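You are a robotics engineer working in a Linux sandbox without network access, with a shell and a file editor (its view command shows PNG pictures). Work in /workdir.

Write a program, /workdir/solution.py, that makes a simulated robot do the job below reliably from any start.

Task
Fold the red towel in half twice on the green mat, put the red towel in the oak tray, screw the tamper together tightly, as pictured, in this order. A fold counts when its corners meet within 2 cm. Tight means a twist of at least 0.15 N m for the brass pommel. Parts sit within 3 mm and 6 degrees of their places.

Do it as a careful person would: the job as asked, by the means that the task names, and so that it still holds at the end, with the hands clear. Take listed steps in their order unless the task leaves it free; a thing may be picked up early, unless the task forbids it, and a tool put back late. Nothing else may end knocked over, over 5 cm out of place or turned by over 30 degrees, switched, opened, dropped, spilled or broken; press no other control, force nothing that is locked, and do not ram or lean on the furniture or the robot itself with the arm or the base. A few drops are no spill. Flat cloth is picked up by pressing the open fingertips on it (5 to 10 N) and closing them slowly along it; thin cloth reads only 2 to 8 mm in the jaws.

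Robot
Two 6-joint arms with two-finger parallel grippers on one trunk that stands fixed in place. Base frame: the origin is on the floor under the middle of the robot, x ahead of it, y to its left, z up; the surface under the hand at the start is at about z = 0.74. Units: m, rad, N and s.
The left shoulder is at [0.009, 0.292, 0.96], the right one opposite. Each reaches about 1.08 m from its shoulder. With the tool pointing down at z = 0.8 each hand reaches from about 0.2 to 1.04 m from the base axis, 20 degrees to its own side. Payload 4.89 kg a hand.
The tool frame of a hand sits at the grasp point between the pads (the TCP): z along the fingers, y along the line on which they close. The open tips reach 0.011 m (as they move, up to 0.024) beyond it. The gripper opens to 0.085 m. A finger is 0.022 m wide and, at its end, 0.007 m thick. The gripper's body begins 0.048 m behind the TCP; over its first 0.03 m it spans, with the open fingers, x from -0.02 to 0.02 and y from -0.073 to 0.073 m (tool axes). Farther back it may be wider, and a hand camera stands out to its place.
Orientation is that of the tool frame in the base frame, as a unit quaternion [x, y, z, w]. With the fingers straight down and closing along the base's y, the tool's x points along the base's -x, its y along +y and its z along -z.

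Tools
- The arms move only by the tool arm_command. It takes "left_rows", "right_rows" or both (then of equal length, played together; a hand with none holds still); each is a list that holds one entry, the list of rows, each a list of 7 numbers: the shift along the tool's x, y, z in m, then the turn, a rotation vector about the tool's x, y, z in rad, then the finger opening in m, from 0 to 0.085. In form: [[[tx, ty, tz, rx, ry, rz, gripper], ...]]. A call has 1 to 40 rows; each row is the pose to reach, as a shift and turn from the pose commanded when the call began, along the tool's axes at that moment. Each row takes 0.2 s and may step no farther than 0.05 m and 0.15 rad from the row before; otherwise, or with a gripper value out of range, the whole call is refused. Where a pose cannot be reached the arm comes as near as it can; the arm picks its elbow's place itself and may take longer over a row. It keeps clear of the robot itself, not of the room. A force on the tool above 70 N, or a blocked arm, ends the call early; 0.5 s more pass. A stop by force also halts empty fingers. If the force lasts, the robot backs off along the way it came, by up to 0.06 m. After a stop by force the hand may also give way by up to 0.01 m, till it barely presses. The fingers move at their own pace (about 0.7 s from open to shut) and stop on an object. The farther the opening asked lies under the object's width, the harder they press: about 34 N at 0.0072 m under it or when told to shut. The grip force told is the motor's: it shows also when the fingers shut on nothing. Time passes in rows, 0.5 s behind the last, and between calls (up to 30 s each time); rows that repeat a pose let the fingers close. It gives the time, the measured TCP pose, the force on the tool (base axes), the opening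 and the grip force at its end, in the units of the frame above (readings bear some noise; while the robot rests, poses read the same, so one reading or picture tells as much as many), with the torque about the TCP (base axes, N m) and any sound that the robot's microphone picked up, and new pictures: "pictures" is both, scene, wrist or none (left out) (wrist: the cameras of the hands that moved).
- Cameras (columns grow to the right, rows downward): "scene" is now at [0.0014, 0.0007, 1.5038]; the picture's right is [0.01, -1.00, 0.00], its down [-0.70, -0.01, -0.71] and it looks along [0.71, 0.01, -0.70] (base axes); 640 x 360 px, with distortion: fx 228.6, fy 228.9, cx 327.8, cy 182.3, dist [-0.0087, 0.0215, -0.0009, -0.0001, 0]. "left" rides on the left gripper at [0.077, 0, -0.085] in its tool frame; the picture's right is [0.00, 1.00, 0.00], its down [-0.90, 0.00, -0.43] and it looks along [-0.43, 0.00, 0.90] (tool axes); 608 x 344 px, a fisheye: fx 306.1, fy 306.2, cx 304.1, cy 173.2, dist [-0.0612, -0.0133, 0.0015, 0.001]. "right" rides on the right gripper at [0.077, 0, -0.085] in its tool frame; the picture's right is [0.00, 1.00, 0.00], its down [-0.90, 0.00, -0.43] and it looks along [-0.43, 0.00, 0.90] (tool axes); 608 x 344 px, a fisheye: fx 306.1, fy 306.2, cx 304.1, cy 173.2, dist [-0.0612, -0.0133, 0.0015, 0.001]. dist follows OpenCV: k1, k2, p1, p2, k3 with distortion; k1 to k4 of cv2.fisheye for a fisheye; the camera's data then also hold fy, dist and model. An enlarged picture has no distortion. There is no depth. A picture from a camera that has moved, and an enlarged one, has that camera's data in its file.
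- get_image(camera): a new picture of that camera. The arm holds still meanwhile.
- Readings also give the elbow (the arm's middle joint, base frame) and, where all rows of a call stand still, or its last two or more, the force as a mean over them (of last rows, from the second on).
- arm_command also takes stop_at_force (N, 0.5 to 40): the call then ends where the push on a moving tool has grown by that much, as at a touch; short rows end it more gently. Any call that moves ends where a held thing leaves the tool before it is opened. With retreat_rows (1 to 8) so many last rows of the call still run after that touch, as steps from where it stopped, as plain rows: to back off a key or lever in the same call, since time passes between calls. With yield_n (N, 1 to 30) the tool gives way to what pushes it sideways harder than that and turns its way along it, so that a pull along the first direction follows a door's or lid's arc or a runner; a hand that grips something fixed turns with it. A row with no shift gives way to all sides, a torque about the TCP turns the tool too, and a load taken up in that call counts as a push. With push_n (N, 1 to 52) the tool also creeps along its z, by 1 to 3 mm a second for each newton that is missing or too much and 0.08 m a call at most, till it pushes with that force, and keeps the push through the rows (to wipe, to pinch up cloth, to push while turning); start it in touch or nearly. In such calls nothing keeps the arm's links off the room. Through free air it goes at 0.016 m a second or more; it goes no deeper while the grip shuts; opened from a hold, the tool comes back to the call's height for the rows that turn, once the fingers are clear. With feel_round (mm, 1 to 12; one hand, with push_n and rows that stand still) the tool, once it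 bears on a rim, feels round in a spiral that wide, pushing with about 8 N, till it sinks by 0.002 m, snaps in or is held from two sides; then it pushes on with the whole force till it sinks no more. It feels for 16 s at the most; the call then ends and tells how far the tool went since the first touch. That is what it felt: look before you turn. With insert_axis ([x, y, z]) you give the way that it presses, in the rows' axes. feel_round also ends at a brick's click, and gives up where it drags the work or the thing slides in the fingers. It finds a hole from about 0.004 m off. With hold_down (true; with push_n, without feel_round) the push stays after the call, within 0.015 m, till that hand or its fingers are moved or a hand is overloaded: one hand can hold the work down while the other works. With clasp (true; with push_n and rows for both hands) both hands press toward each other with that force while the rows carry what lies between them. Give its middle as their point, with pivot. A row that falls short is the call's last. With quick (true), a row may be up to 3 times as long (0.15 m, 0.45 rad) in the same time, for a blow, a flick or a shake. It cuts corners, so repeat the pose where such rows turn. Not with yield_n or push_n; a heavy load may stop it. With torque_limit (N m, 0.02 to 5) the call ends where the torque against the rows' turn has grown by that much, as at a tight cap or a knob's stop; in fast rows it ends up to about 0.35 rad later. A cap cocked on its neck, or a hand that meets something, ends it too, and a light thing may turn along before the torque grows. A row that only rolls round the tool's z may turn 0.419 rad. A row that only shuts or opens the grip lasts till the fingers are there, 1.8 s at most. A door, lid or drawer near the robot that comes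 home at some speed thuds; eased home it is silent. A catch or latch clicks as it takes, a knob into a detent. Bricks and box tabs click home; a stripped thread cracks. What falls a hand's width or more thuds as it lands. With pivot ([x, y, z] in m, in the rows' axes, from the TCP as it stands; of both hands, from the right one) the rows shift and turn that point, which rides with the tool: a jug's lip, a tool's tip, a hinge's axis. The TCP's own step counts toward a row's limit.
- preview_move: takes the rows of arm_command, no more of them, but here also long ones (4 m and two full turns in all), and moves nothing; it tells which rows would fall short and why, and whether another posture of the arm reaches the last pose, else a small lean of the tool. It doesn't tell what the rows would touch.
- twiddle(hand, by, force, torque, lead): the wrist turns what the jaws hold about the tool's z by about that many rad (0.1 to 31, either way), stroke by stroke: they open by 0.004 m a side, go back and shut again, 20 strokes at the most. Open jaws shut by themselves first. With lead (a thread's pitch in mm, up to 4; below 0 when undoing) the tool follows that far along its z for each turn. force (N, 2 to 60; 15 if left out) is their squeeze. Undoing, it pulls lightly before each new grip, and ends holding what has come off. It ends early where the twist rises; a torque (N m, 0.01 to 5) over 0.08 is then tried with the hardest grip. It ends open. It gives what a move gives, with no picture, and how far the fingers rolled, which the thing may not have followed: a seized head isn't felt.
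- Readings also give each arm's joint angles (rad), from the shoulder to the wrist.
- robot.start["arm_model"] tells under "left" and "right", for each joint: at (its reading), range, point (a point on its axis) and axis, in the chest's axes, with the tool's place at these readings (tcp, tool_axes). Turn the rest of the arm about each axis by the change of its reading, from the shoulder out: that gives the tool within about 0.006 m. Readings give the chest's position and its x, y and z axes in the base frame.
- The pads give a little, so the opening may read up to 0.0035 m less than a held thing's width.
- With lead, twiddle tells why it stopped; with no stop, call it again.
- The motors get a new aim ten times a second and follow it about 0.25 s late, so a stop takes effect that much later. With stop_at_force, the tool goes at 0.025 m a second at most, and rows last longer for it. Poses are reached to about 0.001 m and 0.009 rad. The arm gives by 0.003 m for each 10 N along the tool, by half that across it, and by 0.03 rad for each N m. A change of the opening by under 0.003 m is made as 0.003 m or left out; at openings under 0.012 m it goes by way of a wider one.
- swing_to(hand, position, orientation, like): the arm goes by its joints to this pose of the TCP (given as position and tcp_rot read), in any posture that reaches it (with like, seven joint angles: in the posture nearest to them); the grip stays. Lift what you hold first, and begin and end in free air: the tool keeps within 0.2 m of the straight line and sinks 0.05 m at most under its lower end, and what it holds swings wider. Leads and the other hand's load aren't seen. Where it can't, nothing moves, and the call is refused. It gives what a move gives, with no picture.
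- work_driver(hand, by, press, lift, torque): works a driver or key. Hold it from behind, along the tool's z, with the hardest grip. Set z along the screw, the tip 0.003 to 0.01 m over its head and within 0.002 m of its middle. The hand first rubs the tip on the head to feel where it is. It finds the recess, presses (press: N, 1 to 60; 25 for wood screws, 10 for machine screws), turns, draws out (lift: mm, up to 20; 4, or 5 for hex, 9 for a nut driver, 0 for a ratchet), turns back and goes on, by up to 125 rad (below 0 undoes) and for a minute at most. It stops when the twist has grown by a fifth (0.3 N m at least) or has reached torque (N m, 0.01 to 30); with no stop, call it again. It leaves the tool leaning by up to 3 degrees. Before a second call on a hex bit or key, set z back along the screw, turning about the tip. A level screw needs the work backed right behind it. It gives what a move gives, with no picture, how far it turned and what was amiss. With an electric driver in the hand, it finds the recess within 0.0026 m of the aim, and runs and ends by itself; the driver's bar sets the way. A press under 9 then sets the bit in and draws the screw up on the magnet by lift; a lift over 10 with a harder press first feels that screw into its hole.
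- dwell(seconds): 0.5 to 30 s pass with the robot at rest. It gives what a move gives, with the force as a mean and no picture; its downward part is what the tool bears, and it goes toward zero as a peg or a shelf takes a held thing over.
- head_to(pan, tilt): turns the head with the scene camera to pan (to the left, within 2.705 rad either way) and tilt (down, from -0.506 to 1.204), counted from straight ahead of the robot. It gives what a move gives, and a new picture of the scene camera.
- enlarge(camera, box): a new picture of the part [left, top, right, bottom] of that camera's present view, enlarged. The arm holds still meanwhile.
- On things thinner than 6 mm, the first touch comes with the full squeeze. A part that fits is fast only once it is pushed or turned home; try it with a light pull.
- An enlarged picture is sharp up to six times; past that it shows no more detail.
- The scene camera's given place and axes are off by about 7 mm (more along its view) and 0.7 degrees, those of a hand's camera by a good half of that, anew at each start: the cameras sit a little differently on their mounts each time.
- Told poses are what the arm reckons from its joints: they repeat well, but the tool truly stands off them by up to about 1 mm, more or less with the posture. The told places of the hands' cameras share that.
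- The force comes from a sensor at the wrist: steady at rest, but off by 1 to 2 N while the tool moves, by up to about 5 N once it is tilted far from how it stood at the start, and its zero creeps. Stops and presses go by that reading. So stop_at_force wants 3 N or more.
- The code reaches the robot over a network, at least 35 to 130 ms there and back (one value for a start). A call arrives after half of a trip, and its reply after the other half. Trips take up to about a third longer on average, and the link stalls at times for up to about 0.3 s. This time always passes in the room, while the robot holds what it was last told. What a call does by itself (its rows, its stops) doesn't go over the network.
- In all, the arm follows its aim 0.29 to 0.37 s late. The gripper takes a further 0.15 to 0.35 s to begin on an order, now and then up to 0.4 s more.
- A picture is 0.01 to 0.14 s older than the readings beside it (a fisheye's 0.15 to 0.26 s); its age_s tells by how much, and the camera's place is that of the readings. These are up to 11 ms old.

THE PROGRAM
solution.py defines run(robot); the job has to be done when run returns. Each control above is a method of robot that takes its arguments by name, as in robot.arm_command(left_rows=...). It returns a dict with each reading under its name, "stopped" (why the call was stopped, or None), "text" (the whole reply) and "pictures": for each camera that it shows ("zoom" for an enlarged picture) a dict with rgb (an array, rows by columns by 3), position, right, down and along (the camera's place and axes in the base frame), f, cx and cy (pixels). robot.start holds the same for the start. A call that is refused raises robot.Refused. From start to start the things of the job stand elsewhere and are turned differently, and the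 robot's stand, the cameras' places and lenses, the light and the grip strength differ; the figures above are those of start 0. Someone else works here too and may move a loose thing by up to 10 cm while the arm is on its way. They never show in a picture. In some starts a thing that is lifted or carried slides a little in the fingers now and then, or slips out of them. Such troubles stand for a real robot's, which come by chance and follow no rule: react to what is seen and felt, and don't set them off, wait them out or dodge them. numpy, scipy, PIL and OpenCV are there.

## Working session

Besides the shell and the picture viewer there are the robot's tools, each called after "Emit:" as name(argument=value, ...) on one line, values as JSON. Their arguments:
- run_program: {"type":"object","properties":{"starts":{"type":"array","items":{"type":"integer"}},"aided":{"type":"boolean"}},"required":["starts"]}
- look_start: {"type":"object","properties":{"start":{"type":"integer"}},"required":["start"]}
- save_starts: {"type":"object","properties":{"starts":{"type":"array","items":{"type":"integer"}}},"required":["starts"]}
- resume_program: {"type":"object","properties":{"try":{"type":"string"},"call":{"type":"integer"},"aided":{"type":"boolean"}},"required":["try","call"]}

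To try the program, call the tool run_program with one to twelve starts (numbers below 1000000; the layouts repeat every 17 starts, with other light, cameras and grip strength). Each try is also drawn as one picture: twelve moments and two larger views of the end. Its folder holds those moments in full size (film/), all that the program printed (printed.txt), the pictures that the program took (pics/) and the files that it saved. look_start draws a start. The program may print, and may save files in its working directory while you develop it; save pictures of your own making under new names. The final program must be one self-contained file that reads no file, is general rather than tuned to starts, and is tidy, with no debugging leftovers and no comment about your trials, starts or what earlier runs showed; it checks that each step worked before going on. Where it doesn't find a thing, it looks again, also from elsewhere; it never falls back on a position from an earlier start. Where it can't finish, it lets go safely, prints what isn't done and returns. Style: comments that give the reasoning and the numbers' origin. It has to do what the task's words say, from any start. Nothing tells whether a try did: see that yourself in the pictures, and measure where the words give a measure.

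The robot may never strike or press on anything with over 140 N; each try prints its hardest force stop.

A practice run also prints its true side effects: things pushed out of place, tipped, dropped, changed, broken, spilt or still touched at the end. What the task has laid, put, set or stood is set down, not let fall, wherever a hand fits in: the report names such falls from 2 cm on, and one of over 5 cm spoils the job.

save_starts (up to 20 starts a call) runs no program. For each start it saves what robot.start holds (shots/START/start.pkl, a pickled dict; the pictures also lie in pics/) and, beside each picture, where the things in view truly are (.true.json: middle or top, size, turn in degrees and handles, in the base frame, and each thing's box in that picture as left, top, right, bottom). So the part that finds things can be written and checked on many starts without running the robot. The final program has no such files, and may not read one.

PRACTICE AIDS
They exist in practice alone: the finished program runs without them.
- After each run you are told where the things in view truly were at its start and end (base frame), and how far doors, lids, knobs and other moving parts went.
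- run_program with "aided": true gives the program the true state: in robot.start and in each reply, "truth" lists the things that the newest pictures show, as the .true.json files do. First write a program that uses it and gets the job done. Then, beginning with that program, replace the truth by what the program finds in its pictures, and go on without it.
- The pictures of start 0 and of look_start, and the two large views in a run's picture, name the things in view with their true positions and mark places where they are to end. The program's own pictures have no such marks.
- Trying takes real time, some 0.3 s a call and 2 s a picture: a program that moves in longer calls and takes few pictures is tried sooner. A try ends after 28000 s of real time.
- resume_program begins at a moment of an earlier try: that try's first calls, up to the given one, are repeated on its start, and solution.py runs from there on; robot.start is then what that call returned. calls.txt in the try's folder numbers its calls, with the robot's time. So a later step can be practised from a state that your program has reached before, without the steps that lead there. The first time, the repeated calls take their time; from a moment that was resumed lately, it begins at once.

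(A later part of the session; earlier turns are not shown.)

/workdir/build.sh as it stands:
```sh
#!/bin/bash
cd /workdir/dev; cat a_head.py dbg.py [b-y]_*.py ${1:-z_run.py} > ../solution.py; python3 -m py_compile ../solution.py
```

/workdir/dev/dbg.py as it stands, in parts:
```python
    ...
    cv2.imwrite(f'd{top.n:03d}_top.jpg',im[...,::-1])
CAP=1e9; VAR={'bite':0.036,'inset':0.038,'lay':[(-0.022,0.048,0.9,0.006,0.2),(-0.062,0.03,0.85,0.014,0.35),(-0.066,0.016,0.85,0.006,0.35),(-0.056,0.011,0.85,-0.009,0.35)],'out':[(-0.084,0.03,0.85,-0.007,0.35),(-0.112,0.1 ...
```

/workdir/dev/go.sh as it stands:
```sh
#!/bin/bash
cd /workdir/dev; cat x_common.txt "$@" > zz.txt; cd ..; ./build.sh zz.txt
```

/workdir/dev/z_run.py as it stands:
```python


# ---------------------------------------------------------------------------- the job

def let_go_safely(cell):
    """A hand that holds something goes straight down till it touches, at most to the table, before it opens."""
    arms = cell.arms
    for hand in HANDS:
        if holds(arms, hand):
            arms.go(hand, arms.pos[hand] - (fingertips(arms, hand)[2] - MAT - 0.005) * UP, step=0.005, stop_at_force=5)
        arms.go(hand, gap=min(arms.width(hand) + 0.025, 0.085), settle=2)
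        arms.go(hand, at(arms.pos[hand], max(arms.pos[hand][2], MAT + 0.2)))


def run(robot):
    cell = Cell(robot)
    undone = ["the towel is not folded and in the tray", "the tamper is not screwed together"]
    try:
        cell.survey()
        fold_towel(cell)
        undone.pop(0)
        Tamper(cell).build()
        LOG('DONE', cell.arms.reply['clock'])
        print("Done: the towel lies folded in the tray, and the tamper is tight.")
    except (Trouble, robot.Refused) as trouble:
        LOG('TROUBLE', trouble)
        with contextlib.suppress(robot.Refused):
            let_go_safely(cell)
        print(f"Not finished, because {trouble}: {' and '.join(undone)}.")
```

```bash
cd /workdir/dev; python3 - <<'E'
p='dbg.py'; s=open(p).read()
a=s.index("'inset':")
s=s[:a]+"'inset':0.036,'lay':[(-0.022,0.048,0.9,0.008,0.15),(-0.058,0.03,0.9,0.017,0.28),(-0.063,0.016,0.9,0.01,0.28),(-0.061,0.011,0.9,-0.004,0.28)],'out':[(-0.086,0.036,0.9,-0.003,0.28),(-0.11,0.12,1.1,0,0.2)]}\n"
s=s.replace("CAP=1e9;","CAP=750;")
open(p,'w').write(s)
E
./go.sh t_lib.txt z_run.py; cat q_tamper.py
```

```text
# ---------------------------------------------------------------------------- handling the parts

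def grip_pose(sight, yaw=0.0, nod=0.0, lift=0.0, gap=None):
    """Puts the part between the pads, 5 mm from their ends, with the fingers at least 2 mm above its floor.
    A nodding finger reaches lowest with one edge, so that side of the pads takes an upright part; one that
    is to be turned over is taken with the other side, which will be the low one afterwards."""
    rot, reach = down(yaw, nod), finger_reach(sight.part.width)
    side = np.clip(0.03 * nod, -0.007, 0.007) if sight.upright else -0.007 * nod
    position = sight.point - rot.apply([side, 0, reach - 0.005])
    lowest = position[2] + rot.apply([[-0.011, 0, reach], [0.011, 0, reach]])[:, 2].min()
    return position + (max(0, sight.floor + 0.002 - lowest) + lift) * UP, rot, gap


def opening(part):
    """Leaves 9 mm a side, three times the cameras' error."""
    return np.clip(part.width + 0.018, 0.036, 0.085)


def shut_on(arms, parts, hand="right"):
    """Shuts the jaws and tells whether they hold one of these parts. The pads give by up to 3.5 mm;
    a part on its head is met where it is narrower still."""
    arms.go(hand, gap=0, settle=4)
    return any(-0.006 < arms.width(hand) - part.width < 0.002 for part in parts)


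def lower(arms, pose, tries=3):
    """Goes gently toward the pose until something is touched, and tells how far short of it that was.
    The force reading is noisy in motion, so a touch counts once it repeats."""
    height = np.inf
    for _ in range(tries):
        stopped = arms.go("right", *pose, step=0.004, stop_at_force=4)["stopped"]
        before, height = height, arms.measured("right")[0][2]
        if not stopped or before - height < 0.003:
            break
    return height - pose[0][2]


def withdraw(arms, gap):
    """Lets go, and rises till the fingertips would pass over the stud."""
    arms.go("right", gap=gap, settle=2)
    arms.go("right", at(arms.pos["right"], max(MAT + 0.125, arms.pos["right"][2])))


def haul(arms, part, *poses):
    """Carries a part through these poses, and checks that it is still in the fingers."""
    for _ in range(2):
        reply = arms.follow(*[{"right": pose} for pose in poses], step=0.03, settle=1)
        if reply["stopped"]:
            arms.go("right", settle=2)
        if arms.width("right") < 0.6 * part.width:
            raise Mishap(f"the {part.name} slipped out of the fingers")
        if not reply["stopped"]:
            break


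def roll(arms, angle, gap, **options):
    """Turns the right hand about its own axis, clockwise from above for a positive angle."""
    shares = np.linspace(0, 1, int(abs(angle) / 0.35) + 2)[1:]
    arms.gap["right"], arms.rot["right"] = gap, arms.rot["right"] * Rot.from_rotvec([0, 0, angle])
    rows = [[0, 0, 0, 0, 0, k * angle, gap] for k in np.r_[shares, 1]]
    return arms.take_reply(arms.robot.arm_command(right_rows=[rows], **options))


def face(arms, yaw):
    """Turns the hand to this yaw by way of yaw 0, the middle of the wrist's range."""
    now = heading(-arms.rot["right"].apply([1, 0, 0]))
    if abs(wrap(yaw) - now) > 2.6:
        arms.go("right", rot=Rot.from_rotvec(-now * UP) * arms.rot["right"])


# ---------------------------------------------------------------------------- assembling the tamper

PARTS = (DISC, COLLAR, GRIP, POMMEL)            # from the bottom up, as the card pictures them
LEVELS = np.array([0.015, 0.025, 0.061, 0.080])    # the stack's shoulder with one to four of them
LEAD = 0.00125      # the stud is an M8
TIGHT = 0.25        # N m: the 0.15 asked for, with room for the torque reading's noise of 0.03


class Tamper:
    """Builds the tamper on the emptied mat with the right hand. After any mishap it finds the stack
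    anew and feels how far it has got, so nothing rests on what an attempt was meant to do."""

    def __init__(self, cell):
        self.cell, self.arms, self.model = cell, cell.arms, cell.arms.model["right"]
        self.axis = None        # where the stud stands
        self.count = 0          # parts in the stack
        self.last = {}          # where each part that has been handled was last known to be
        self.views = []         # the latest overview
        self.found = None       # the latest thing found
        self.doubted = []       # finds that led to a mishap

    def build(self):
        sure = False
        while len(self.doubted) < 14:
            try:
                if not sure:
                    self.stand_stack()
                sure, self.count = True, self.feel_stack()
                if self.count == len(PARTS):
                    return self.screw_down()
                self.put_on(PARTS[self.count])
            except Mishap as mishap:
                print(f"{mishap}; trying again")
                LOG('MISHAP', mishap)
                withdraw(self.arms, min(self.arms.width("right") + 0.02, 0.085))
                self.doubted.append(self.found)
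                sure = False
        raise Trouble("too many attempts went wrong")

    # -- finding

    def overview(self, shift):
        """Four pictures that show the mat and the table to its right, nearly all of it twice."""
        cell, arms, self.views = self.cell, self.arms, []
        arms.go("right", at(arms.pos["right"], max(arms.pos["right"][2], MAT + 0.16)), gap=0.085)
        face(arms, 0)
        for along, across, height in ((-0.08, -0.06, 0.28), (0.1, -0.16, 0.3), (0.05, -0.34, 0.3), (-0.11, -0.3, 0.26)):
            pose = arms.pose("right", at(cell.mat.point(along, across) + shift, TABLE + height), 0, 0.085)
            self.views.append(cell.view("right", arms.go("right", *pose, settle=1, pictures="wrist")["pictures"]["right"]))
        cell.white = np.add(mat_tint(self.views[0].rgb), [0.25, 0.17])      # the mat's own tint, taken off

    def stance(self, sight):
        """The yaw and nod for a grip: jaws across a lying part and clear of the stack, and as upright as
        the reach allows. The yaw changes with each mishap, in case a finger met a neighbour."""
        ahead = heading(sight.point[:2] - self.model.points[0][:2])
        wish = ahead + (0, 0.8, -0.8, 1.5)[len(self.doubted) % 4]
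        yaws = heading(sight.axis) + np.array([0, np.pi]) if sight.lying else ahead + np.arange(-1.6, 1.61, 0.2)
        to_stack = self.axis - sight.point[:2] if self.axis is not None else np.ones(2)
        crowded = 0.03 < np.linalg.norm(to_stack) < 0.11
        choices = [(abs(wrap(yaw - wish)) + 4 * abs(nod) + 8 * crowded * abs(np.sin(yaw - heading(to_stack))), yaw, nod)
                   for yaw in yaws for nod in np.arange(-0.6, 0.61, 0.05)]
        for _, yaw, nod in sorted(choices):
            if all(self.model.reaches(*grip_pose(sight, yaw, nod, lift)[:2]) for lift in (0, 0.1)):
                return yaw, nod
        return None

    def look_closely(self, sight, stance):
        """Brings the open hand over the part and fits it again there; None if it is not there any more."""
        arms, part = self.arms, sight.part
        clear = 0.105 if sight.raised else max(part.height + 0.022, 0.055)
        above = grip_pose(sight, *stance, TABLE + clear - sight.point[2], 0.085)
        face(arms, stance[0])
        reply = arms.follow({"right": (at(above[0], max(above[0][2], MAT + 0.125)), *above[1:])}, {"right": above},
                            settle=1, pictures="wrist")
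        view = self.cell.view("right", reply["pictures"]["right"])
        patch = Patch(view, self.cell.white, part, sight.point[:2], [0.14] * 2, 0.001, sight.raised)
        seen = fit([patch], sight, self.axes(part), 0.02)
        SEEN(self.cell, [view], 'near', [seen])
        return seen if seen.score > (0.3 if part is DISC or sight.raised else 0.5) else None

    def odds(self, sight):
        """A part is likeliest near where it last was, or else near the mat. A find that has led to a
        mishap, such as a washer of the wrong width, counts for less each time."""
        xy, last = sight.point[:2], self.axis if sight.raised else self.last.get(sight.part)
        last, pull = (self.cell.mat.centre, 0.3) if last is None else (last, 0.6)
        doubts = sum(other.part is sight.part and np.linalg.norm(other.point - sight.point) < 0.012 for other in self.doubted)
        return sight.score - pull * np.linalg.norm(xy - last) - 0.2 * doubts

    def axes(self, part):
        """A part that has been handled may have fallen over."""
        return part.axes() if part in self.last else [UP]

    def find(self, *looks):
        """Looks for any of these (part, how far it is raised), from elsewhere each time."""
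        absent = []
        for shift in ((0, 0), (0.03, 0.05), (-0.03, -0.06), (0.08, 0), (0, 0.15)):
            self.overview(shift)
            sights = [sight for part, raised in looks
                      for sight in sightings(self.cell, self.views, part, self.axes(part), raised)
                      if all(np.linalg.norm(sight.point - point) > 0.012 for point in absent)]
            SEEN(self.cell, self.views, 'over', sorted(sights, key=lambda s: -self.odds(s)))
            if sights:
                sight = max(sights, key=self.odds)
                stance = self.stance(sight)
                self.found = stance and self.look_closely(sight, stance)
                if self.found:
                    return self.found
                absent.append(sight.point)
        raise Trouble(f"the {looks[0][0].name} is not to be found within reach")

    def free_spot(self, wish, sight, probes=((0, 0),)):
        """The bare place on the mat nearest to `wish` where the hand can stand upright and turn; the part's
        own place counts as bare and is preferred. `probes` are offsets that have to be bare as well."""
        mat = self.cell.mat
        plan = Plan(mat.centre, mat.half + 0.02, MAT, 0.004)
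        green = np.any([is_green(view.sample(plan.points)) for view in self.views], 0)
        from_own = np.linalg.norm(plan.xy - sight.point[:2], axis=-1)
        taken = morph(~green & (mat.depth(plan.xy) > 0.006) & (from_own > 0.04), cv2.MORPH_OPEN, 1)
        # The hand's body reaches 0.073 m from its axis.
        room = ndimage.distance_transform_edt(~taken) * plan.res if taken.any() else np.ones(taken.shape)
        room = np.min([ndimage.shift(room, np.array(probe) / plan.res, order=0, mode="nearest") for probe in probes], 0)
        cost = (np.linalg.norm(plan.xy - wish, axis=-1) - 0.06 * (from_own < 0.004) + 10 * np.maximum(0.075 - room, 0)
                + 10 * np.maximum(0.065 - mat.depth(plan.xy), 0)
                + 10 * np.maximum(np.linalg.norm(plan.xy - self.model.points[0][:2], axis=-1) - 0.875, 0))
        return plan.xy.reshape(-1, 2)[cost.argmin()]

    # -- moving

    def grip(self, sight, yaw, nod, parts=None):
        """Goes down round the part from above it and shuts the jaws."""
        arms, parts = self.arms, parts or [sight.part]
        self.last[sight.part] = sight.point[:2]
        gap = max(map(opening, parts))
        arms.go("right", at(grip_pose(sight, yaw, nod)[0], arms.pos["right"][2]), down(yaw, nod), gap, settle=1)
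        if lower(arms, grip_pose(sight, yaw, nod)) > 0.003:
            raise Mishap(f"a finger met something beside the {sight.part.name}")
        if not shut_on(arms, parts):
            raise Mishap(f"the {sight.part.name} was not gripped")
        ST(arms, 'gripped', sight.part)

    def shift(self, sight, goal, rot, lift):
        """Carries the gripped part, round the stack if need be, and sets it down as `goal`."""
        arms, part, start = self.arms, sight.part, self.arms.pos["right"]
        end = goal.point - rot.apply(arms.rot["right"].inv().apply(sight.point - start))
        way = [(start + lift * UP, None, None), (end + lift * UP, rot, None), (end + min(lift, 0.01) * UP, rot, None)]
        if self.axis is not None and part is PARTS[min(self.count, 3)]:
            line = np.linspace(start, end, 21)
            k = np.linalg.norm(line[:, :2] - self.axis, axis=1).argmin()
            if 0 < k < 20 and np.linalg.norm(line[k, :2] - self.axis) < 0.1:
                way.insert(1, (at(self.axis + 0.12 * unit(line[k, :2] - self.axis), line[k, 2] + lift), None, None))
        haul(arms, part, *way)
        self.last[part] = goal.point[:2]
        lower(arms, (end - 0.008 * UP, rot, None), 1)
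        ST(arms, 'set down', part)
        withdraw(arms, opening(part))

    def bring(self, sight, spot, lift):
        """Moves a part to a spot on the mat, as it lies, and looks at it there."""
        part = sight.part
        if np.linalg.norm(spot - sight.point[:2]) < 0.008:
            return sight
        yaw, nod = self.stance(sight)
        self.grip(sight, yaw, nod)
        goal = Sight(part, spot, MAT + sight.raised, Rot.from_rotvec(-yaw * UP).apply(sight.axis))
        self.shift(sight, goal, down(0, nod), lift)
        return self.look_again(goal)

    def look_again(self, sight):
        seen = self.look_closely(sight, (0, 0))
        if seen is None:
            raise Mishap(f"the {sight.part.name} is not where it was set down")
        return seen

    def stand_up(self, sight, wish):
        """Turns a fallen part by a quarter: the hand takes it nodding forward and sets it down nodding
        back. That happens across the arm's direction, where both nods are within reach."""
        yaw = heading(wish - self.model.points[0][:2]) - np.pi / 2
        spot = self.free_spot(wish, sight, [-back * bearing(yaw) for back in (0, 0.06, 0.12)])
        if np.linalg.norm(spot - sight.point[:2]) > 0.008 or (sight.lying and sight.axis[:2] @ bearing(yaw) > -0.95):
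            stance = self.stance(sight)
            self.grip(sight, *stance)
            turn = wrap(yaw + np.pi - heading(sight.axis)) if sight.lying else yaw - stance[0]
            goal = Sight(sight.part, spot, MAT, Rot.from_rotvec(turn * UP).apply(sight.axis))
            self.shift(sight, goal, down(stance[0] + turn, stance[1]), 0.03)
            sight = self.look_again(goal)
        if not sight.upright:
            yaw = yaw + wrap(heading(-sight.axis) - yaw, np.pi) if sight.lying else yaw
            tilt = np.arccos(sight.axis[2]) if sight.lying else np.pi / 2
            self.arms.go("right", *grip_pose(sight, yaw, 0.6, 0.06), settle=1)
            self.grip(sight, yaw, 0.6)
            rot = down(yaw, 0.6 - tilt)
            goal = Sight(sight.part, sight.point[:2], MAT, (rot * self.arms.rot["right"].inv()).apply(sight.axis))
            self.shift(sight, goal, rot, 0.025)
            sight = self.look_again(goal)
        return sight

    def centre(self, sight, parts=None):
        """Two grips at right angles push a round part to a place known to a few tenths of a millimetre.
        Keeps the second grip."""
        arms, parts, places = self.arms, parts or [sight.part], []
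        self.grip(sight, np.pi / 2, 0, parts)
        places.append(arms.measured("right")[0][0])
        arms.go("right", gap=max(map(opening, parts)), settle=2)
        arms.go("right", *grip_pose(sight), settle=2)
        if not shut_on(arms, parts):
            raise Mishap(f"the {sight.part.name} was not gripped")
        places.append(arms.measured("right")[0][1])
        ST(arms, 'centred', sight.part)
        return Sight(sight.part, places, sight.floor)

    # -- the stack

    def stand_stack(self):
        """Finds the disc, or the collar on it, brings it to the middle of the mat and centres the stud.
        With the collar on, the stack is drawn along by the collar, since the walnut would come off."""
        looks = [(DISC, 0.0)] * (self.count < 2) + [(COLLAR, LEVELS[0])] * (self.count > 0)
        sight, wish = self.find(*looks), self.cell.mat.point(0.02, 0.04)
        self.axis = None
        sight = self.bring(sight, self.free_spot(wish, sight), 0.048 if sight.part is DISC else 0)
        self.axis = sight.point[:2]
        self.arms.go("right", at(self.axis, MAT + 0.125))
        self.axis = self.centre(Sight(DISC, self.axis, MAT), [DISC, GRIP]).point[:2]
        withdraw(self.arms, 0.052)

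    def shoulder(self):
        """Feels for the stack's top with the fingertips either side of the stud and of the disc's boss."""
        arms, gap = self.arms, 0.022
        tips = at(self.axis, MAT + finger_reach(gap))
        arms.go("right", tips + 0.095 * UP, down(), gap, settle=2)
        height = 0.008 + lower(arms, (tips + 0.008 * UP, None, None))
        ST(arms, f'shoulder {height*1000:.1f}', *PARTS[:self.count + 1])
        withdraw(arms, gap)
        return height

    def feel_stack(self):
        """How many parts the stack has. One that has caught on an edge drops home once it is centred."""
        for _ in range(2):
            height = self.shoulder()
            count = 1 + int(np.abs(LEVELS - height).argmin())
            if abs(LEVELS[count - 1] - height) < 0.0035:
                return count
            if height < LEVELS[0]:
                break
            part = COLLAR if height < 0.045 else GRIP
            self.centre(Sight(part, self.axis, MAT + height - part.height))
            withdraw(self.arms, opening(part))
        raise Mishap("the stack is not as it should be")

    def put_on(self, part):
        """Fetches the part to the mat, centres it there and lowers it over the stud. It travels low and
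        rises only beside the stack, so that it falls little if it slips."""
        arms, sight = self.arms, self.find((part, 0.0))
        wish = self.axis - 0.13 * bearing(heading(self.axis - self.model.points[0][:2]) + 0.3)
        for _ in range(4):
            sight = sight if sight.upright else self.stand_up(sight, wish)
        if not sight.upright:
            raise Mishap(f"the {part.name} does not stand upright")
        loose = max([other.height for other in PARTS[self.count + 1:]], default=0)
        sight = self.centre(self.bring(sight, self.free_spot(wish, sight), loose + 0.012))
        start = arms.pos["right"]
        onto = at(self.axis, MAT) + arms.measured("right")[0] - at(sight.point, sight.floor)
        beside = onto + 0.075 * at(unit(sight.point[:2] - self.axis), 0)
        over = DISC.height + 0.012
        way = [(start + 0.008 * UP, None, None), (beside + 0.012 * UP, None, None), (beside + over * UP, None, None)]
        self.last[part] = beside[:2]
        haul(arms, part, *way, (onto + over * UP, None, None), (onto + (DISC.height + 0.007) * UP, None, None))
        miss = at((onto - arms.measured("right")[0])[:2], 0)
        seat = LEVELS[self.count] - part.height + 0.003 * (part is POMMEL)
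        short = lower(arms, (onto + miss + (seat - 0.006) * UP, None, None), 1) - 0.006
        ST(arms, f'on: short {short*1000:.1f} miss {np.round(miss*1000,1)}', part, DISC)
        if short > 0.004:
            arms.play({"right": [(arms.pos["right"], arms.rot["right"], 0)] * 4}, push_n=10, feel_round=3)
            short = arms.measured("right")[0][2] - onto[2] - seat
            ST(arms, f'felt: short {short*1000:.1f}', part, DISC)
        if seat + short > DISC.height - 0.003:
            haul(arms, part, (onto + over * UP, None, None), *way[::-1])
            lower(arms, (start - 0.008 * UP, None, None), 1)
            raise Mishap(f"the {part.name} did not go over the stud")
        withdraw(arms, opening(part))

    # -- the thread

    def pommel_pose(self, foot, yaw):
        return grip_pose(Sight(POMMEL, self.axis, MAT + foot + 0.001), yaw)[:2]

    def screw_down(self):
        """The pommel needs 3.2 turns to come down its 4 mm. A push of 5 N keeps the disc from turning
        along until then; what is turned beyond that only takes the whole tamper round."""
        arms, stroke, gap = self.arms, 4.4, 0.046
        arms.go("right", *self.pommel_pose(0.065, 0), gap)
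        roll(arms, -stroke / 2, gap)
        for turned in np.arange(5) * stroke:
            arms.go("right", self.pommel_pose(0.065 - turned * LEAD / (2 * np.pi), 0)[0], settle=1)
            if not shut_on(arms, [POMMEL]):
                raise Mishap("the pommel is not on the stud")
            reply = roll(arms, stroke, 0, push_n=5, torque_limit=0.12)
            ST(arms, 'rolled', POMMEL, DISC)
            self.axis = arms.pos["right"][:2]
            arms.go("right", gap=gap, settle=2)
            if reply["stopped"] or turned > 3.5 * stroke:
                break
            roll(arms, -stroke, gap)
        if not self.tighten():
            raise Mishap("the pommel did not come tight")
        if self.shoulder() > LEVELS[2] + 0.0195:
            raise Mishap("the pommel is not down on the walnut")

    def tighten(self):
        """The left hand holds the collar from the side. Once the pommel clamps the stack, that holds the disc."""
        arms = self.arms
        yaw = heading(self.axis - arms.model["left"].points[0][:2])
        rot = pitched(yaw, 0.8, 0)       # the flattest pitch that keeps the camera off the mat

        def beside(back, lift):
            edge = at(self.axis + (0.01 - back) * bearing(yaw), MAT + 0.008 + lift)
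            return {"left": (edge - rot.apply([0.011, 0, finger_reach(COLLAR.width)]), rot, 0.085)}

        face(arms, yaw + np.pi)
        arms.go("right", *self.pommel_pose(LEVELS[2], yaw + np.pi))
        arms.follow(beside(0.12, 0.12), beside(0.06, 0.02))
        arms.follow(beside(0, 0), step=0.01, settle=2)
        tight = False
        if shut_on(arms, [COLLAR], "left"):
            for _ in range(3):
                reply = arms.take_reply(self.cell.robot.twiddle(hand="right", by=8, force=25, torque=TIGHT, lead=LEAD * 1000))
                LOG(reply['text'].split('\n')[-1])
                tight = "rose to the torque" in reply["text"]
                if tight:
                    break
        arms.follow({"left": (None, None, 0.085), "right": (None, None, 0.06)}, settle=3)
        arms.follow(beside(0.06, 0.02), beside(0.14, 0.14), step=0.02)
        withdraw(arms, 0.06)
        face(arms, 0)
        ST(arms, 'tightened', POMMEL, DISC, COLLAR)
        return tight
```

Emit:
run_program(starts=[185,197,198,199,200,201,202,203,204,205,206,210], aided=true)

```text
start 185: the program ran to its end; ended at 777 s after 419 calls; force stops 0; side effects: none; picture: runs/086_start185/film.png
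truly, at the start (base frame, m): red towel middle [0.798, 0.028, 0.76], its own corners [[0.74, -0.005, 0.743], [0.846, -0.066, 0.75], [0.858, -0.021, 0.743], [0.757, 0.139, 0.743]], 23% lying open; green mat top [0.745, 0.005, 0.742], turned -90.0 degrees; towel tray top [0.746, 0.333, 0.746], turned -89.0 degrees; tamping disc middle [0.711, -0.32, 0.777], turned 31.0 degrees; blue levelling collar middle [0.808, -0.279, 0.745], turned -69.0 degrees; walnut tamper grip middle [0.94, -0.072, 0.758], turned 13.0 degrees; brass pommel middle [0.896, -0.257, 0.749], turned -62.0 degrees; new seal middle [0.675, -0.403, 0.745], turned -90.0 degrees; brass crown disc middle [0.655, -0.481, 0.745], turned -90.0 degrees; cracked seal middle [0.76, -0.403, 0.745], turned -90.0 degrees; knurled nut middle [0.655, -0.553, 0.748], turned -90.0 degrees; oak tray middle [0.746, 0.333, 0.754], turned -89.0 degrees; yellow tray middle [0.72, -0.66, 0.751], turned -90.0 degrees
truly, at the end (base frame, m): red towel middle [0.733, 0.035, 0.744], its own corners [[0.849, -0.142, 0.748], [0.855, 0.19, 0.743], [0.623, 0.217, 0.743], [0.606, -0.133, 0.743]], 97% lying open; green mat top [0.745, 0.005, 0.742], turned -90.0 degrees; towel tray top [0.746, 0.333, 0.746], turned -89.0 degrees; tamping disc middle [0.711, -0.32, 0.777], turned 31.0 degrees; blue levelling collar middle [0.808, -0.279, 0.745], turned -69.0 degrees; walnut tamper grip middle [0.94, -0.072, 0.758], turned 13.0 degrees; brass pommel middle [0.896, -0.257, 0.749], turned -62.0 degrees; new seal middle [0.675, -0.403, 0.745], turned -90.0 degrees; cracked seal middle [0.76, -0.403, 0.745], turned -90.0 degrees; brass crown disc middle [0.655, -0.481, 0.745], turned -90.0 degrees; knurled nut middle [0.655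, -0.553, 0.748], turned -90.0 degrees; yellow tray middle [0.72, -0.66, 0.751], turned -90.0 degrees; leaflet middle [1.009, -0.57, 0.873], turned -90.0 degrees
the towel does not lie folded in the tray; trying again
the towel slipped out of the fingers; trying again
the towel slipped out of the fingers; trying again
the towel slipped out of the fingers; trying again
Not finished, because cap: the towel is not folded and in the tray and the tamper is not screwed together.

start 197: the program ran to its end; ended at 792 s after 422 calls; force stops 0; side effects: none; picture: runs/086_start197/film.png
truly, at the start (base frame, m): red towel middle [0.903, 0.003, 0.763], its own corners [[0.847, -0.022, 0.743], [0.929, -0.102, 0.761], [0.949, -0.042, 0.749], [0.892, 0.107, 0.743]], 22% lying open; green mat top [0.845, 0.005, 0.742], turned -90.0 degrees; towel tray top [0.828, 0.324, 0.746], turned -89.0 degrees; tamping disc middle [0.976, -0.301, 0.777], turned 133.0 degrees; blue levelling collar middle [0.875, -0.304, 0.745], turned -64.0 degrees; walnut tamper grip middle [0.783, -0.327, 0.758], turned 38.0 degrees; brass pommel middle [0.75, -0.262, 0.749], turned -146.0 degrees; oak tray middle [0.828, 0.324, 0.754], turned -89.0 degrees; new seal middle [0.775, -0.403, 0.745], turned -90.0 degrees; brass crown disc middle [0.755, -0.481, 0.745], turned -90.0 degrees; knurled nut middle [0.755, -0.553, 0.748], turned -90.0 degrees
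truly, at the end (base frame, m): red towel middle [0.738, 0.065, 0.746], its own corners [[0.658, 0.123, 0.74], [0.651, 0.112, 0.75], [0.664, 0.126, 0.728], [0.663, 0.123, 0.732]], 28% lying open; green mat top [0.845, 0.005, 0.742], turned -90.0 degrees; towel tray top [0.828, 0.324, 0.746], turned -89.0 degrees; tamping disc middle [0.976, -0.301, 0.777], turned 133.0 degrees; blue levelling collar middle [0.875, -0.304, 0.745], turned -64.0 degrees; walnut tamper grip middle [0.783, -0.327, 0.758], turned 38.0 degrees; brass pommel middle [0.75, -0.262, 0.749], turned -146.0 degrees; new seal middle [0.775, -0.403, 0.745], turned -90.0 degrees; cracked seal middle [0.86, -0.403, 0.745], turned -90.0 degrees; brass crown disc middle [0.755, -0.481, 0.745], turned -90.0 degrees; knurled nut middle [0.755, -0.553, 0.748], turned -90.0 degrees; yellow tray middle [0.82, -0.66, 0.751], turned -90.0 degrees; leaflet middle [1.109, -0.57, 0.873], turned -90.0 degrees; oak tray middle [0.828, 0.324, 0.754], turned -89.0 degrees; leaflet middle [1.178, -0.121, 0.873], turned -100.0 degrees
the towel slipped out of the fingers; trying again
the second fold is askew; trying again
the second fold is askew; trying again
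Not finished, because cap: the towel is not folded and in the tray and the tamper is not screwed together.

start 198: the program ran to its end; ended at 1218 s after 642 calls; force stops 0; side effects: none; picture: runs/086_start198/film.png
truly, at the start (base frame, m): red towel middle [0.776, -0.03, 0.76], its own corners [[0.72, -0.046, 0.743], [0.806, -0.128, 0.749], [0.827, -0.101, 0.743], [0.73, 0.079, 0.743]], 22% lying open; green mat top [0.795, -0.045, 0.742], turned -90.0 degrees; towel tray top [0.856, 0.287, 0.746], turned -92.0 degrees; tamping disc middle [0.894, -0.356, 0.777], turned -170.0 degrees; blue levelling collar middle [0.952, -0.129, 0.747], turned 16.0 degrees; walnut tamper grip middle [0.786, -0.31, 0.758], turned -46.0 degrees; brass pommel middle [0.683, -0.333, 0.749], turned 114.0 degrees; new seal middle [0.725, -0.453, 0.745], turned -90.0 degrees; cracked seal middle [0.81, -0.453, 0.745], turned -90.0 degrees; oak tray middle [0.856, 0.287, 0.754], turned -92.0 degrees; brass crown disc middle [0.705, -0.531, 0.745], turned -90.0 degrees; knurled nut middle [0.705, -0.603, 0.748], turned -90.0 degrees; yellow tray middle [0.77, -0.71, 0.751], turned -90.0 degrees
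truly, at the end (base frame, m): red towel middle [0.844, 0.281, 0.75], its own corners [[0.76, 0.343, 0.759], [0.773, 0.338, 0.77], [0.768, 0.347, 0.747], [0.768, 0.347, 0.749]], 27% lying open; green mat top [0.795, -0.045, 0.742], turned -90.0 degrees; towel tray top [0.855, 0.287, 0.746], turned -92.0 degrees; tamping disc middle [0.816, -0.005, 0.779], turned 145.0 degrees; blue levelling collar middle [0.816, -0.005, 0.762], turned -45.0 degrees; walnut tamper grip middle [0.815, -0.005, 0.785], turned -99.0 degrees; brass pommel middle [0.816, -0.005, 0.812], turned 45.0 degrees; oak tray middle [0.855, 0.287, 0.754], turned -92.0 degrees; leaflet middle [1.119, -0.146, 0.873], turned -94.0 degrees
Done: the towel lies folded in the tray, and the tamper is tight.

start 199: the program ran to its end; ended at 759 s after 385 calls; force stops 0; side effects: none; picture: runs/086_start199/film.png
truly, at the start (base frame, m): red towel middle [0.784, -0.039, 0.759], its own corners [[0.705, -0.056, 0.747], [0.779, -0.14, 0.748], [0.804, -0.127, 0.743], [0.795, 0.085, 0.743]], 22% lying open; green mat top [0.745, -0.045, 0.742], turned -90.0 degrees; towel tray top [0.725, 0.304, 0.746], turned -92.0 degrees; tamping disc middle [0.622, -0.355, 0.777], turned -159.0 degrees; blue levelling collar middle [1.004, -0.252, 0.745], turned -12.0 degrees; walnut tamper grip middle [0.878, -0.34, 0.758], turned -83.0 degrees; brass pommel middle [0.747, -0.323, 0.749], turned 40.0 degrees; new seal middle [0.675, -0.453, 0.745], turned -90.0 degrees; brass crown disc middle [0.655, -0.531, 0.745], turned -90.0 degrees; cracked seal middle [0.76, -0.453, 0.745], turned -90.0 degrees; knurled nut middle [0.655, -0.603, 0.748], turned -90.0 degrees; oak tray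 middle [0.725, 0.304, 0.754], turned -92.0 degrees
truly, at the end (base frame, m): red towel middle [0.718, 0.301, 0.75], its own corners [[0.637, 0.362, 0.761], [0.633, 0.353, 0.759], [0.638, 0.364, 0.747], [0.637, 0.36, 0.748]], 26% lying open; green mat top [0.745, -0.045, 0.742], turned -90.0 degrees; towel tray top [0.725, 0.304, 0.746], turned -92.0 degrees; tamping disc middle [0.799, 0.011, 0.779], turned 102.0 degrees; blue levelling collar middle [0.799, 0.011, 0.762], turned -66.0 degrees; walnut tamper grip middle [0.799, 0.011, 0.785], turned -155.0 degrees; brass pommel middle [0.799, 0.011, 0.812], turned -39.0 degrees; leaflet middle [1.055, 0.032, 0.873], turned -75.0 degrees; oak tray middle [0.725, 0.304, 0.754], turned -92.0 degrees
the blue collar slipped out of the fingers; trying again
Done: the towel lies folded in the tray, and the tamper is tight.

start 200: the program ran to its end; ended at 843 s after 432 calls; force stops 0; side effects: none; picture: runs/086_start200/film.png
truly, at the start (base frame, m): red towel middle [0.768, -0.094, 0.766], its own corners [[0.71, -0.116, 0.747], [0.8, -0.196, 0.75], [0.831, -0.125, 0.743], [0.717, 0.011, 0.743]], 20% lying open; green mat top [0.745, -0.095, 0.742], turned -90.0 degrees; towel tray top [0.715, 0.236, 0.746], turned -85.0 degrees; tamping disc middle [0.911, -0.353, 0.777], turned -77.0 degrees; blue levelling collar middle [0.708, -0.376, 0.745], turned 58.0 degrees; walnut tamper grip middle [0.837, -0.388, 0.758], turned 56.0 degrees; brass pommel middle [0.606, -0.437, 0.749], turned 25.0 degrees; oak tray middle [0.715, 0.236, 0.754], turned -85.0 degrees; new seal middle [0.675, -0.503, 0.745], turned -90.0 degrees; brass crown disc middle [0.655, -0.581, 0.745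], turned -90.0 degrees; knurled nut middle [0.655, -0.653, 0.748], turned -90.0 degrees; cracked seal middle [0.76, -0.503, 0.745], turned -90.0 degrees
truly, at the end (base frame, m): red towel middle [0.717, 0.236, 0.75], its own corners [[0.622, 0.282, 0.755], [0.633, 0.288, 0.747], [0.626, 0.264, 0.754], [0.628, 0.284, 0.759]], 27% lying open; green mat top [0.745, -0.095, 0.742], turned -90.0 degrees; towel tray top [0.715, 0.236, 0.746], turned -85.0 degrees; tamping disc middle [0.772, -0.058, 0.779], turned -133.0 degrees; blue levelling collar middle [0.773, -0.058, 0.762], turned 3.0 degrees; walnut tamper grip middle [0.772, -0.058, 0.785], turned 3.0 degrees; brass pommel middle [0.772, -0.058, 0.812], turned -38.0 degrees; leaflet middle [1.04, 0.007, 0.873], turned -79.0 degrees; oak tray middle [0.715, 0.236, 0.754], turned -85.0 degrees
Done: the towel lies folded in the tray, and the tamper is tight.

start 201: the program ran to its end; ended at 1380 s after 683 calls; force stops 1, the hardest at 70 N; side effects: none; picture: runs/086_start201/film.png
truly, at the start (base frame, m): red towel middle [0.731, 0.002, 0.76], its own corners [[0.675, -0.051, 0.745], [0.786, -0.076, 0.746], [0.798, -0.062, 0.743], [0.667, 0.106, 0.744]], 22% lying open; green mat top [0.745, 0.005, 0.742], turned -90.0 degrees; towel tray top [0.725, 0.335, 0.746], turned -96.0 degrees; tamping disc middle [0.909, -0.269, 0.777], turned 93.0 degrees; blue levelling collar middle [0.765, -0.276, 0.745], turned 75.0 degrees; walnut tamper grip middle [0.688, -0.272, 0.758], turned -161.0 degrees; brass pommel middle [0.859, -0.342, 0.749], turned 149.0 degrees; new seal middle [0.675, -0.403, 0.745], turned -90.0 degrees; brass crown disc middle [0.655, -0.481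, 0.745], turned -90.0 degrees; cracked seal middle [0.76, -0.403, 0.745], turned -90.0 degrees; knurled nut middle [0.655, -0.553, 0.748], turned -90.0 degrees; oak tray middle [0.725, 0.335, 0.754], turned -96.0 degrees
truly, at the end (base frame, m): red towel middle [0.712, 0.35, 0.751], its own corners [[0.644, 0.422, 0.76], [0.654, 0.408, 0.753], [0.639, 0.418, 0.751], [0.636, 0.419, 0.753]], 26% lying open; green mat top [0.745, 0.005, 0.742], turned -90.0 degrees; towel tray top [0.726, 0.335, 0.746], turned -96.0 degrees; tamping disc middle [0.767, 0.041, 0.779], turned 43.0 degrees; blue levelling collar middle [0.767, 0.041, 0.762], turned 10.0 degrees; walnut tamper grip middle [0.767, 0.041, 0.785], turned 136.0 degrees; brass pommel middle [0.767, 0.041, 0.812], turned 81.0 degrees; oak tray middle [0.726, 0.335, 0.754], turned -96.0 degrees; leaflet middle [1.099, -0.112, 0.873], turned -104.0 degrees
the second fold is askew; trying again
the tamping disc slipped out of the fingers; trying again
the tamping disc slipped out of the fingers; trying again
the blue collar slipped out of the fingers; trying again
the blue collar slipped out of the fingers; trying again
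Done: the towel lies folded in the tray, and the tamper is tight.

start 202: the program ran to its end; ended at 850 s after 414 calls; force stops 0; side effects: none; picture: runs/086_start202/film.png
truly, at the start (base frame, m): red towel middle [0.798, 0.028, 0.76], its own corners [[0.74, -0.005, 0.743], [0.846, -0.066, 0.75], [0.858, -0.021, 0.743], [0.757, 0.139, 0.743]], 23% lying open; green mat top [0.745, 0.005, 0.742], turned -90.0 degrees; towel tray top [0.746, 0.333, 0.746], turned -89.0 degrees; tamping disc middle [0.711, -0.32, 0.777], turned 31.0 degrees; blue levelling collar middle [0.808, -0.279, 0.745], turned -69.0 degrees; walnut tamper grip middle [0.94, -0.072, 0.758], turned 13.0 degrees; brass pommel middle [0.896, -0.257, 0.749], turned -62.0 degrees; new seal middle [0.675, -0.403, 0.745], turned -90.0 degrees; cracked seal middle [0.76, -0.403, 0.745], turned -90.0 degrees; brass crown disc middle [0.655, -0.481, 0.745], turned -90.0 degrees; knurled nut middle [0.655, -0.553, 0.748], turned -90.0 degrees; oak tray middle [0.746, 0.333, 0.754], turned -89.0 degrees; yellow tray middle [0.72, -0.66, 0.751], turned -90.0 degrees; leaflet middle [1.009, -0.57, 0.873], turned -90.0 degrees
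truly, at the end (base frame, m): red towel middle [0.742, 0.34, 0.753], its own corners [[0.654, 0.385, 0.761], [0.655, 0.383, 0.762], [0.659, 0.39, 0.747], [0.662, 0.39, 0.749]], 24% lying open; green mat top [0.745, 0.005, 0.742], turned -90.0 degrees; towel tray top [0.746, 0.333, 0.746], turned -89.0 degrees; tamping disc middle [0.766, 0.046, 0.779], turned -36.0 degrees; blue levelling collar middle [0.766, 0.046, 0.762], turned -123.0 degrees; walnut tamper grip middle [0.766, 0.045, 0.785], turned -50.0 degrees; brass pommel middle [0.766, 0.046, 0.812], turned -130.0 degrees; oak tray middle [0.746, 0.333, 0.754], turned -89.0 degrees; leaflet middle [1.097, -0.062, 0.873], turned -93.0 degrees
the towel slipped out of the fingers; trying again
Done: the towel lies folded in the tray, and the tamper is tight.

start 203: the program ran to its end; ended at 1025 s after 514 calls; force stops 0; side effects: none; picture: runs/086_start203/film.png
truly, at the start (base frame, m): red towel middle [0.754, -0.129, 0.76], its own corners [[0.676, -0.143, 0.745], [0.76, -0.226, 0.747], [0.778, -0.225, 0.757], [0.77, -0.007, 0.743]], 22% lying open; green mat top [0.745, -0.095, 0.742], turned -90.0 degrees; towel tray top [0.764, 0.241, 0.746], turned -97.0 degrees; tamping disc middle [0.841, -0.33, 0.778], turned -97.0 degrees; blue levelling collar middle [0.943, -0.396, 0.745], turned -112.0 degrees; walnut tamper grip middle [0.656, -0.321, 0.759], turned -112.0 degrees; brass pommel middle [0.745, -0.381, 0.749], turned 24.0 degrees; new seal middle [0.675, -0.503, 0.745], turned -90.0 degrees; brass crown disc middle [0.655, -0.581, 0.745], turned -90.0 degrees; oak tray middle [0.764, 0.241, 0.754], turned -97.0 degrees; cracked seal middle [0.76, -0.503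, 0.745], turned -90.0 degrees
truly, at the end (base frame, m): red towel middle [0.752, 0.235, 0.75], its own corners [[0.675, 0.3, 0.755], [0.671, 0.293, 0.748], [0.684, 0.302, 0.761], [0.675, 0.294, 0.764]], 26% lying open; green mat top [0.745, -0.095, 0.742], turned -90.0 degrees; towel tray top [0.764, 0.241, 0.746], turned -97.0 degrees; tamping disc middle [0.766, -0.056, 0.779], turned 144.0 degrees; blue levelling collar middle [0.766, -0.056, 0.762], turned 136.0 degrees; walnut tamper grip middle [0.766, -0.056, 0.785], turned 127.0 degrees; brass pommel middle [0.766, -0.056, 0.812], turned -107.0 degrees; oak tray middle [0.764, 0.241, 0.754], turned -97.0 degrees; leaflet middle [1.1, -0.095, 0.873], turned -100.0 degrees
Done: the towel lies folded in the tray, and the tamper is tight.

start 204: the program ran to its end; ended at 1518 s after 777 calls; force stops 0; side effects: none; picture: runs/086_start204/film.png
truly, at the start (base frame, m): red towel middle [0.752, -0.069, 0.759], its own corners [[0.696, -0.089, 0.743], [0.788, -0.161, 0.748], [0.823, -0.126, 0.743], [0.709, 0.045, 0.743]], 23% lying open; green mat top [0.795, -0.045, 0.742], turned -90.0 degrees; towel tray top [0.775, 0.306, 0.746], turned -90.0 degrees; tamping disc middle [0.908, -0.333, 0.777], turned -94.0 degrees; blue levelling collar middle [0.813, -0.302, 0.745], turned 6.0 degrees; walnut tamper grip middle [0.654, -0.443, 0.758], turned -44.0 degrees; brass pommel middle [0.731, -0.312, 0.749], turned -172.0 degrees; new seal middle [0.725, -0.453, 0.745], turned -90.0 degrees; brass crown disc middle [0.705, -0.531, 0.745], turned -90.0 degrees; cracked seal middle [0.81, -0.453, 0.745], turned -90.0 degrees; knurled nut middle [0.705, -0.603, 0.748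], turned -90.0 degrees; yellow tray middle [0.77, -0.71, 0.751], turned -90.0 degrees; oak tray middle [0.775, 0.306, 0.754], turned -90.0 degrees
truly, at the end (base frame, m): red towel middle [0.773, 0.296, 0.75], its own corners [[0.699, 0.357, 0.764], [0.688, 0.354, 0.756], [0.689, 0.355, 0.75], [0.693, 0.351, 0.748]], 27% lying open; green mat top [0.795, -0.045, 0.742], turned -90.0 degrees; towel tray top [0.775, 0.306, 0.746], turned -90.0 degrees; tamping disc middle [0.8, 0.045, 0.779], turned 170.0 degrees; blue levelling collar middle [0.801, 0.045, 0.762], turned 99.0 degrees; walnut tamper grip middle [0.801, 0.045, 0.785], turned 67.0 degrees; brass pommel middle [0.8, 0.045, 0.812], turned -171.0 degrees; oak tray middle [0.775, 0.306, 0.754], turned -90.0 degrees; leaflet middle [1.15, -0.101, 0.873], turned -101.0 degrees
the blue collar slipped out of the fingers; trying again
the brass pommel slipped out of the fingers; trying again
the brass pommel slipped out of the fingers; trying again
the brass pommel slipped out of the fingers; trying again
Done: the towel lies folded in the tray, and the tamper is tight.

start 205: the program ran to its end; ended at 785 s after 440 calls; force stops 1, the hardest at 80 N; side effects: none; picture: runs/086_start205/film.png
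truly, at the start (base frame, m): red towel middle [0.83, -0.013, 0.76], its own corners [[0.754, -0.026, 0.746], [0.821, -0.111, 0.744], [0.84, -0.098, 0.759], [0.848, 0.105, 0.744]], 21% lying open; green mat top [0.845, 0.005, 0.742], turned -90.0 degrees; towel tray top [0.842, 0.336, 0.746], turned -90.0 degrees; tamping disc middle [0.814, -0.321, 0.777], turned -137.0 degrees; blue levelling collar middle [0.912, -0.229, 0.746], turned -125.0 degrees; walnut tamper grip middle [0.935, -0.33, 0.758], turned 19.0 degrees; brass pommel middle [0.72, -0.236, 0.749], turned 7.0 degrees; brass crown disc middle [0.755, -0.481, 0.745], turned -90.0 degrees; new seal middle [0.775, -0.403, 0.745], turned -90.0 degrees; knurled nut middle [0.755, -0.553, 0.748], turned -90.0 degrees; cracked seal middle [0.86, -0.403, 0.745], turned -90.0 degrees; yellow tray middle [0.82, -0.66, 0.751], turned -90.0 degrees; oak tray middle [0.842, 0.336, 0.754], turned -90.0 degrees
truly, at the end (base frame, m): red towel middle [0.866, 0.012, 0.748], its own corners [[0.764, 0.075, 0.755], [0.925, -0.157, 0.763], [0.758, -0.007, 0.745], [0.917, 0.189, 0.763]], 48% lying open; green mat top [0.845, 0.005, 0.742], turned -90.0 degrees; towel tray top [0.842, 0.336, 0.746], turned -90.0 degrees; tamping disc middle [0.814, -0.321, 0.777], turned -137.0 degrees; blue levelling collar middle [0.912, -0.229, 0.746], turned -125.0 degrees; walnut tamper grip middle [0.935, -0.33, 0.758], turned 19.0 degrees; brass pommel middle [0.72, -0.236, 0.749], turned 7.0 degrees; new seal middle [0.775, -0.403, 0.745], turned -90.0 degrees; cracked seal middle [0.86, -0.403, 0.745], turned -90.0 degrees; brass crown disc middle [0.755, -0.481, 0.745], turned -90.0 degrees; knurled nut middle [0.755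, -0.553, 0.748], turned -90.0 degrees; leaflet middle [1.124, -0.013, 0.873], turned -88.0 degrees; yellow tray middle [0.82, -0.66, 0.751], turned -90.0 degrees; leaflet middle [1.109, -0.57, 0.873], turned -90.0 degrees
the first fold is askew; trying again
the first fold is askew; trying again
the second fold is askew; trying again
a hand was stopped while it carried the towel; trying again
Not finished, because cap: the towel is not folded and in the tray and the tamper is not screwed together.

start 206: the program ran to its end; ended at 169 s after 120 calls; force stops 0; side effects: none; picture: runs/086_start206/film.png
truly, at the start (base frame, m): red towel middle [0.862, 0.061, 0.762], its own corners [[0.81, 0.041, 0.744], [0.916, -0.017, 0.745], [0.929, 0.005, 0.747], [0.796, 0.152, 0.743]], 20% lying open; green mat top [0.845, 0.005, 0.742], turned -90.0 degrees; towel tray top [0.814, 0.347, 0.746], turned -93.0 degrees; tamping disc middle [0.955, -0.303, 0.777], turned 157.0 degrees; blue levelling collar middle [0.877, -0.252, 0.745], turned -93.0 degrees; walnut tamper grip middle [0.72, -0.26, 0.758], turned -9.0 degrees; brass pommel middle [0.784, -0.312, 0.749], turned 55.0 degrees; new seal middle [0.775, -0.403, 0.745], turned -90.0 degrees; brass crown disc middle [0.755, -0.481, 0.745], turned -90.0 degrees; cracked seal middle [0.86, -0.403, 0.745], turned -90.0 degrees; knurled nut middle [0.755, -0.553, 0.748], turned -90.0 degrees
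truly, at the end (base frame, m): red towel middle [0.905, 0.026, 0.753], its own corners [[0.761, 0.083, 0.743], [0.966, -0.155, 0.772], [0.916, -0.006, 0.743], [0.904, 0.187, 0.744]], 40% lying open; green mat top [0.845, 0.005, 0.742], turned -90.0 degrees; towel tray top [0.814, 0.347, 0.746], turned -93.0 degrees; tamping disc middle [0.955, -0.303, 0.777], turned 157.0 degrees; blue levelling collar middle [0.877, -0.252, 0.745], turned -93.0 degrees; walnut tamper grip middle [0.72, -0.26, 0.758], turned -9.0 degrees; brass pommel middle [0.784, -0.312, 0.749], turned 55.0 degrees; leaflet middle [1.21, -0.085, 0.873], turned -88.0 degrees; oak tray middle [0.814, 0.347, 0.754], turned -93.0 degrees; leaflet middle [1.109, -0.57, 0.873], turned -90.0 degrees
the towel is not where it was; trying again
the towel is not where it was; trying again
the towel is not where it was; trying again
the towel is not where it was; trying again
the towel is not where it was; trying again
the towel is not where it was; trying again
the towel is not where it was; trying again
the towel is not where it was; trying again
the towel is not where it was; trying again
the towel is not where it was; trying again
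the towel is not where it was; trying again
the towel is not where it was; trying again
Not finished, because too many attempts at the towel went wrong: the towel is not folded and in the tray and the tamper is not screwed together.

start 210: the program ran to its end; ended at 782 s after 432 calls; force stops 0; side effects: none; picture: runs/086_start210/film.png
truly, at the start (base frame, m): red towel middle [0.882, 0.06, 0.76], its own corners [[0.809, 0.048, 0.745], [0.879, -0.044, 0.746], [0.907, -0.039, 0.745], [0.905, 0.193, 0.743]], 25% lying open; green mat top [0.845, 0.005, 0.742], turned -90.0 degrees; towel tray top [0.863, 0.351, 0.746], turned -93.0 degrees; tamping disc middle [1.043, -0.284, 0.777], turned -63.0 degrees; blue levelling collar middle [0.881, -0.296, 0.745], turned -7.0 degrees; walnut tamper grip middle [0.73, -0.26, 0.758], turned 67.0 degrees; brass pommel middle [0.763, -0.333, 0.749], turned 57.0 degrees; new seal middle [0.775, -0.403, 0.745], turned -90.0 degrees; brass crown disc middle [0.755, -0.481, 0.745], turned -90.0 degrees; oak tray middle [0.863, 0.351, 0.754], turned -93.0 degrees; knurled nut middle [0.755, -0.553, 0.748], turned -90.0 degrees; cracked seal middle [0.86, -0.403, 0.745], turned -90.0 degrees
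truly, at the end (base frame, m): red towel middle [0.82, 0.005, 0.745], its own corners [[0.95, -0.15, 0.749], [0.937, 0.114, 0.747], [0.705, 0.072, 0.747], [0.711, -0.16, 0.754]], 82% lying open; green mat top [0.845, 0.005, 0.742], turned -90.0 degrees; towel tray top [0.864, 0.351, 0.746], turned -93.0 degrees; tamping disc middle [1.043, -0.284, 0.777], turned -63.0 degrees; blue levelling collar middle [0.881, -0.296, 0.745], turned -7.0 degrees; walnut tamper grip middle [0.73, -0.26, 0.758], turned 67.0 degrees; brass pommel middle [0.763, -0.333, 0.749], turned 57.0 degrees; new seal middle [0.775, -0.403, 0.745], turned -90.0 degrees; cracked seal middle [0.86, -0.403, 0.745], turned -90.0 degrees; brass crown disc middle [0.755, -0.481, 0.745], turned -90.0 degrees; knurled nut middle [0.755, -0.553, 0.748], turned -90.0 degrees; yellow tray middle [0.82, -0.66, 0.751], turned -90.0 degrees; leaflet middle [1.14, 0.083, 0.873], turned -89.0 degrees; leaflet middle [1.109, -0.57, 0.873], turned -90.0 degrees
the towel does not lie folded in the tray; trying again
the towel slipped out of the fingers; trying again
the towel slipped out of the fingers; trying again
Not finished, because cap: the towel is not folded and in the tray and the tamper is not screwed together.
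```

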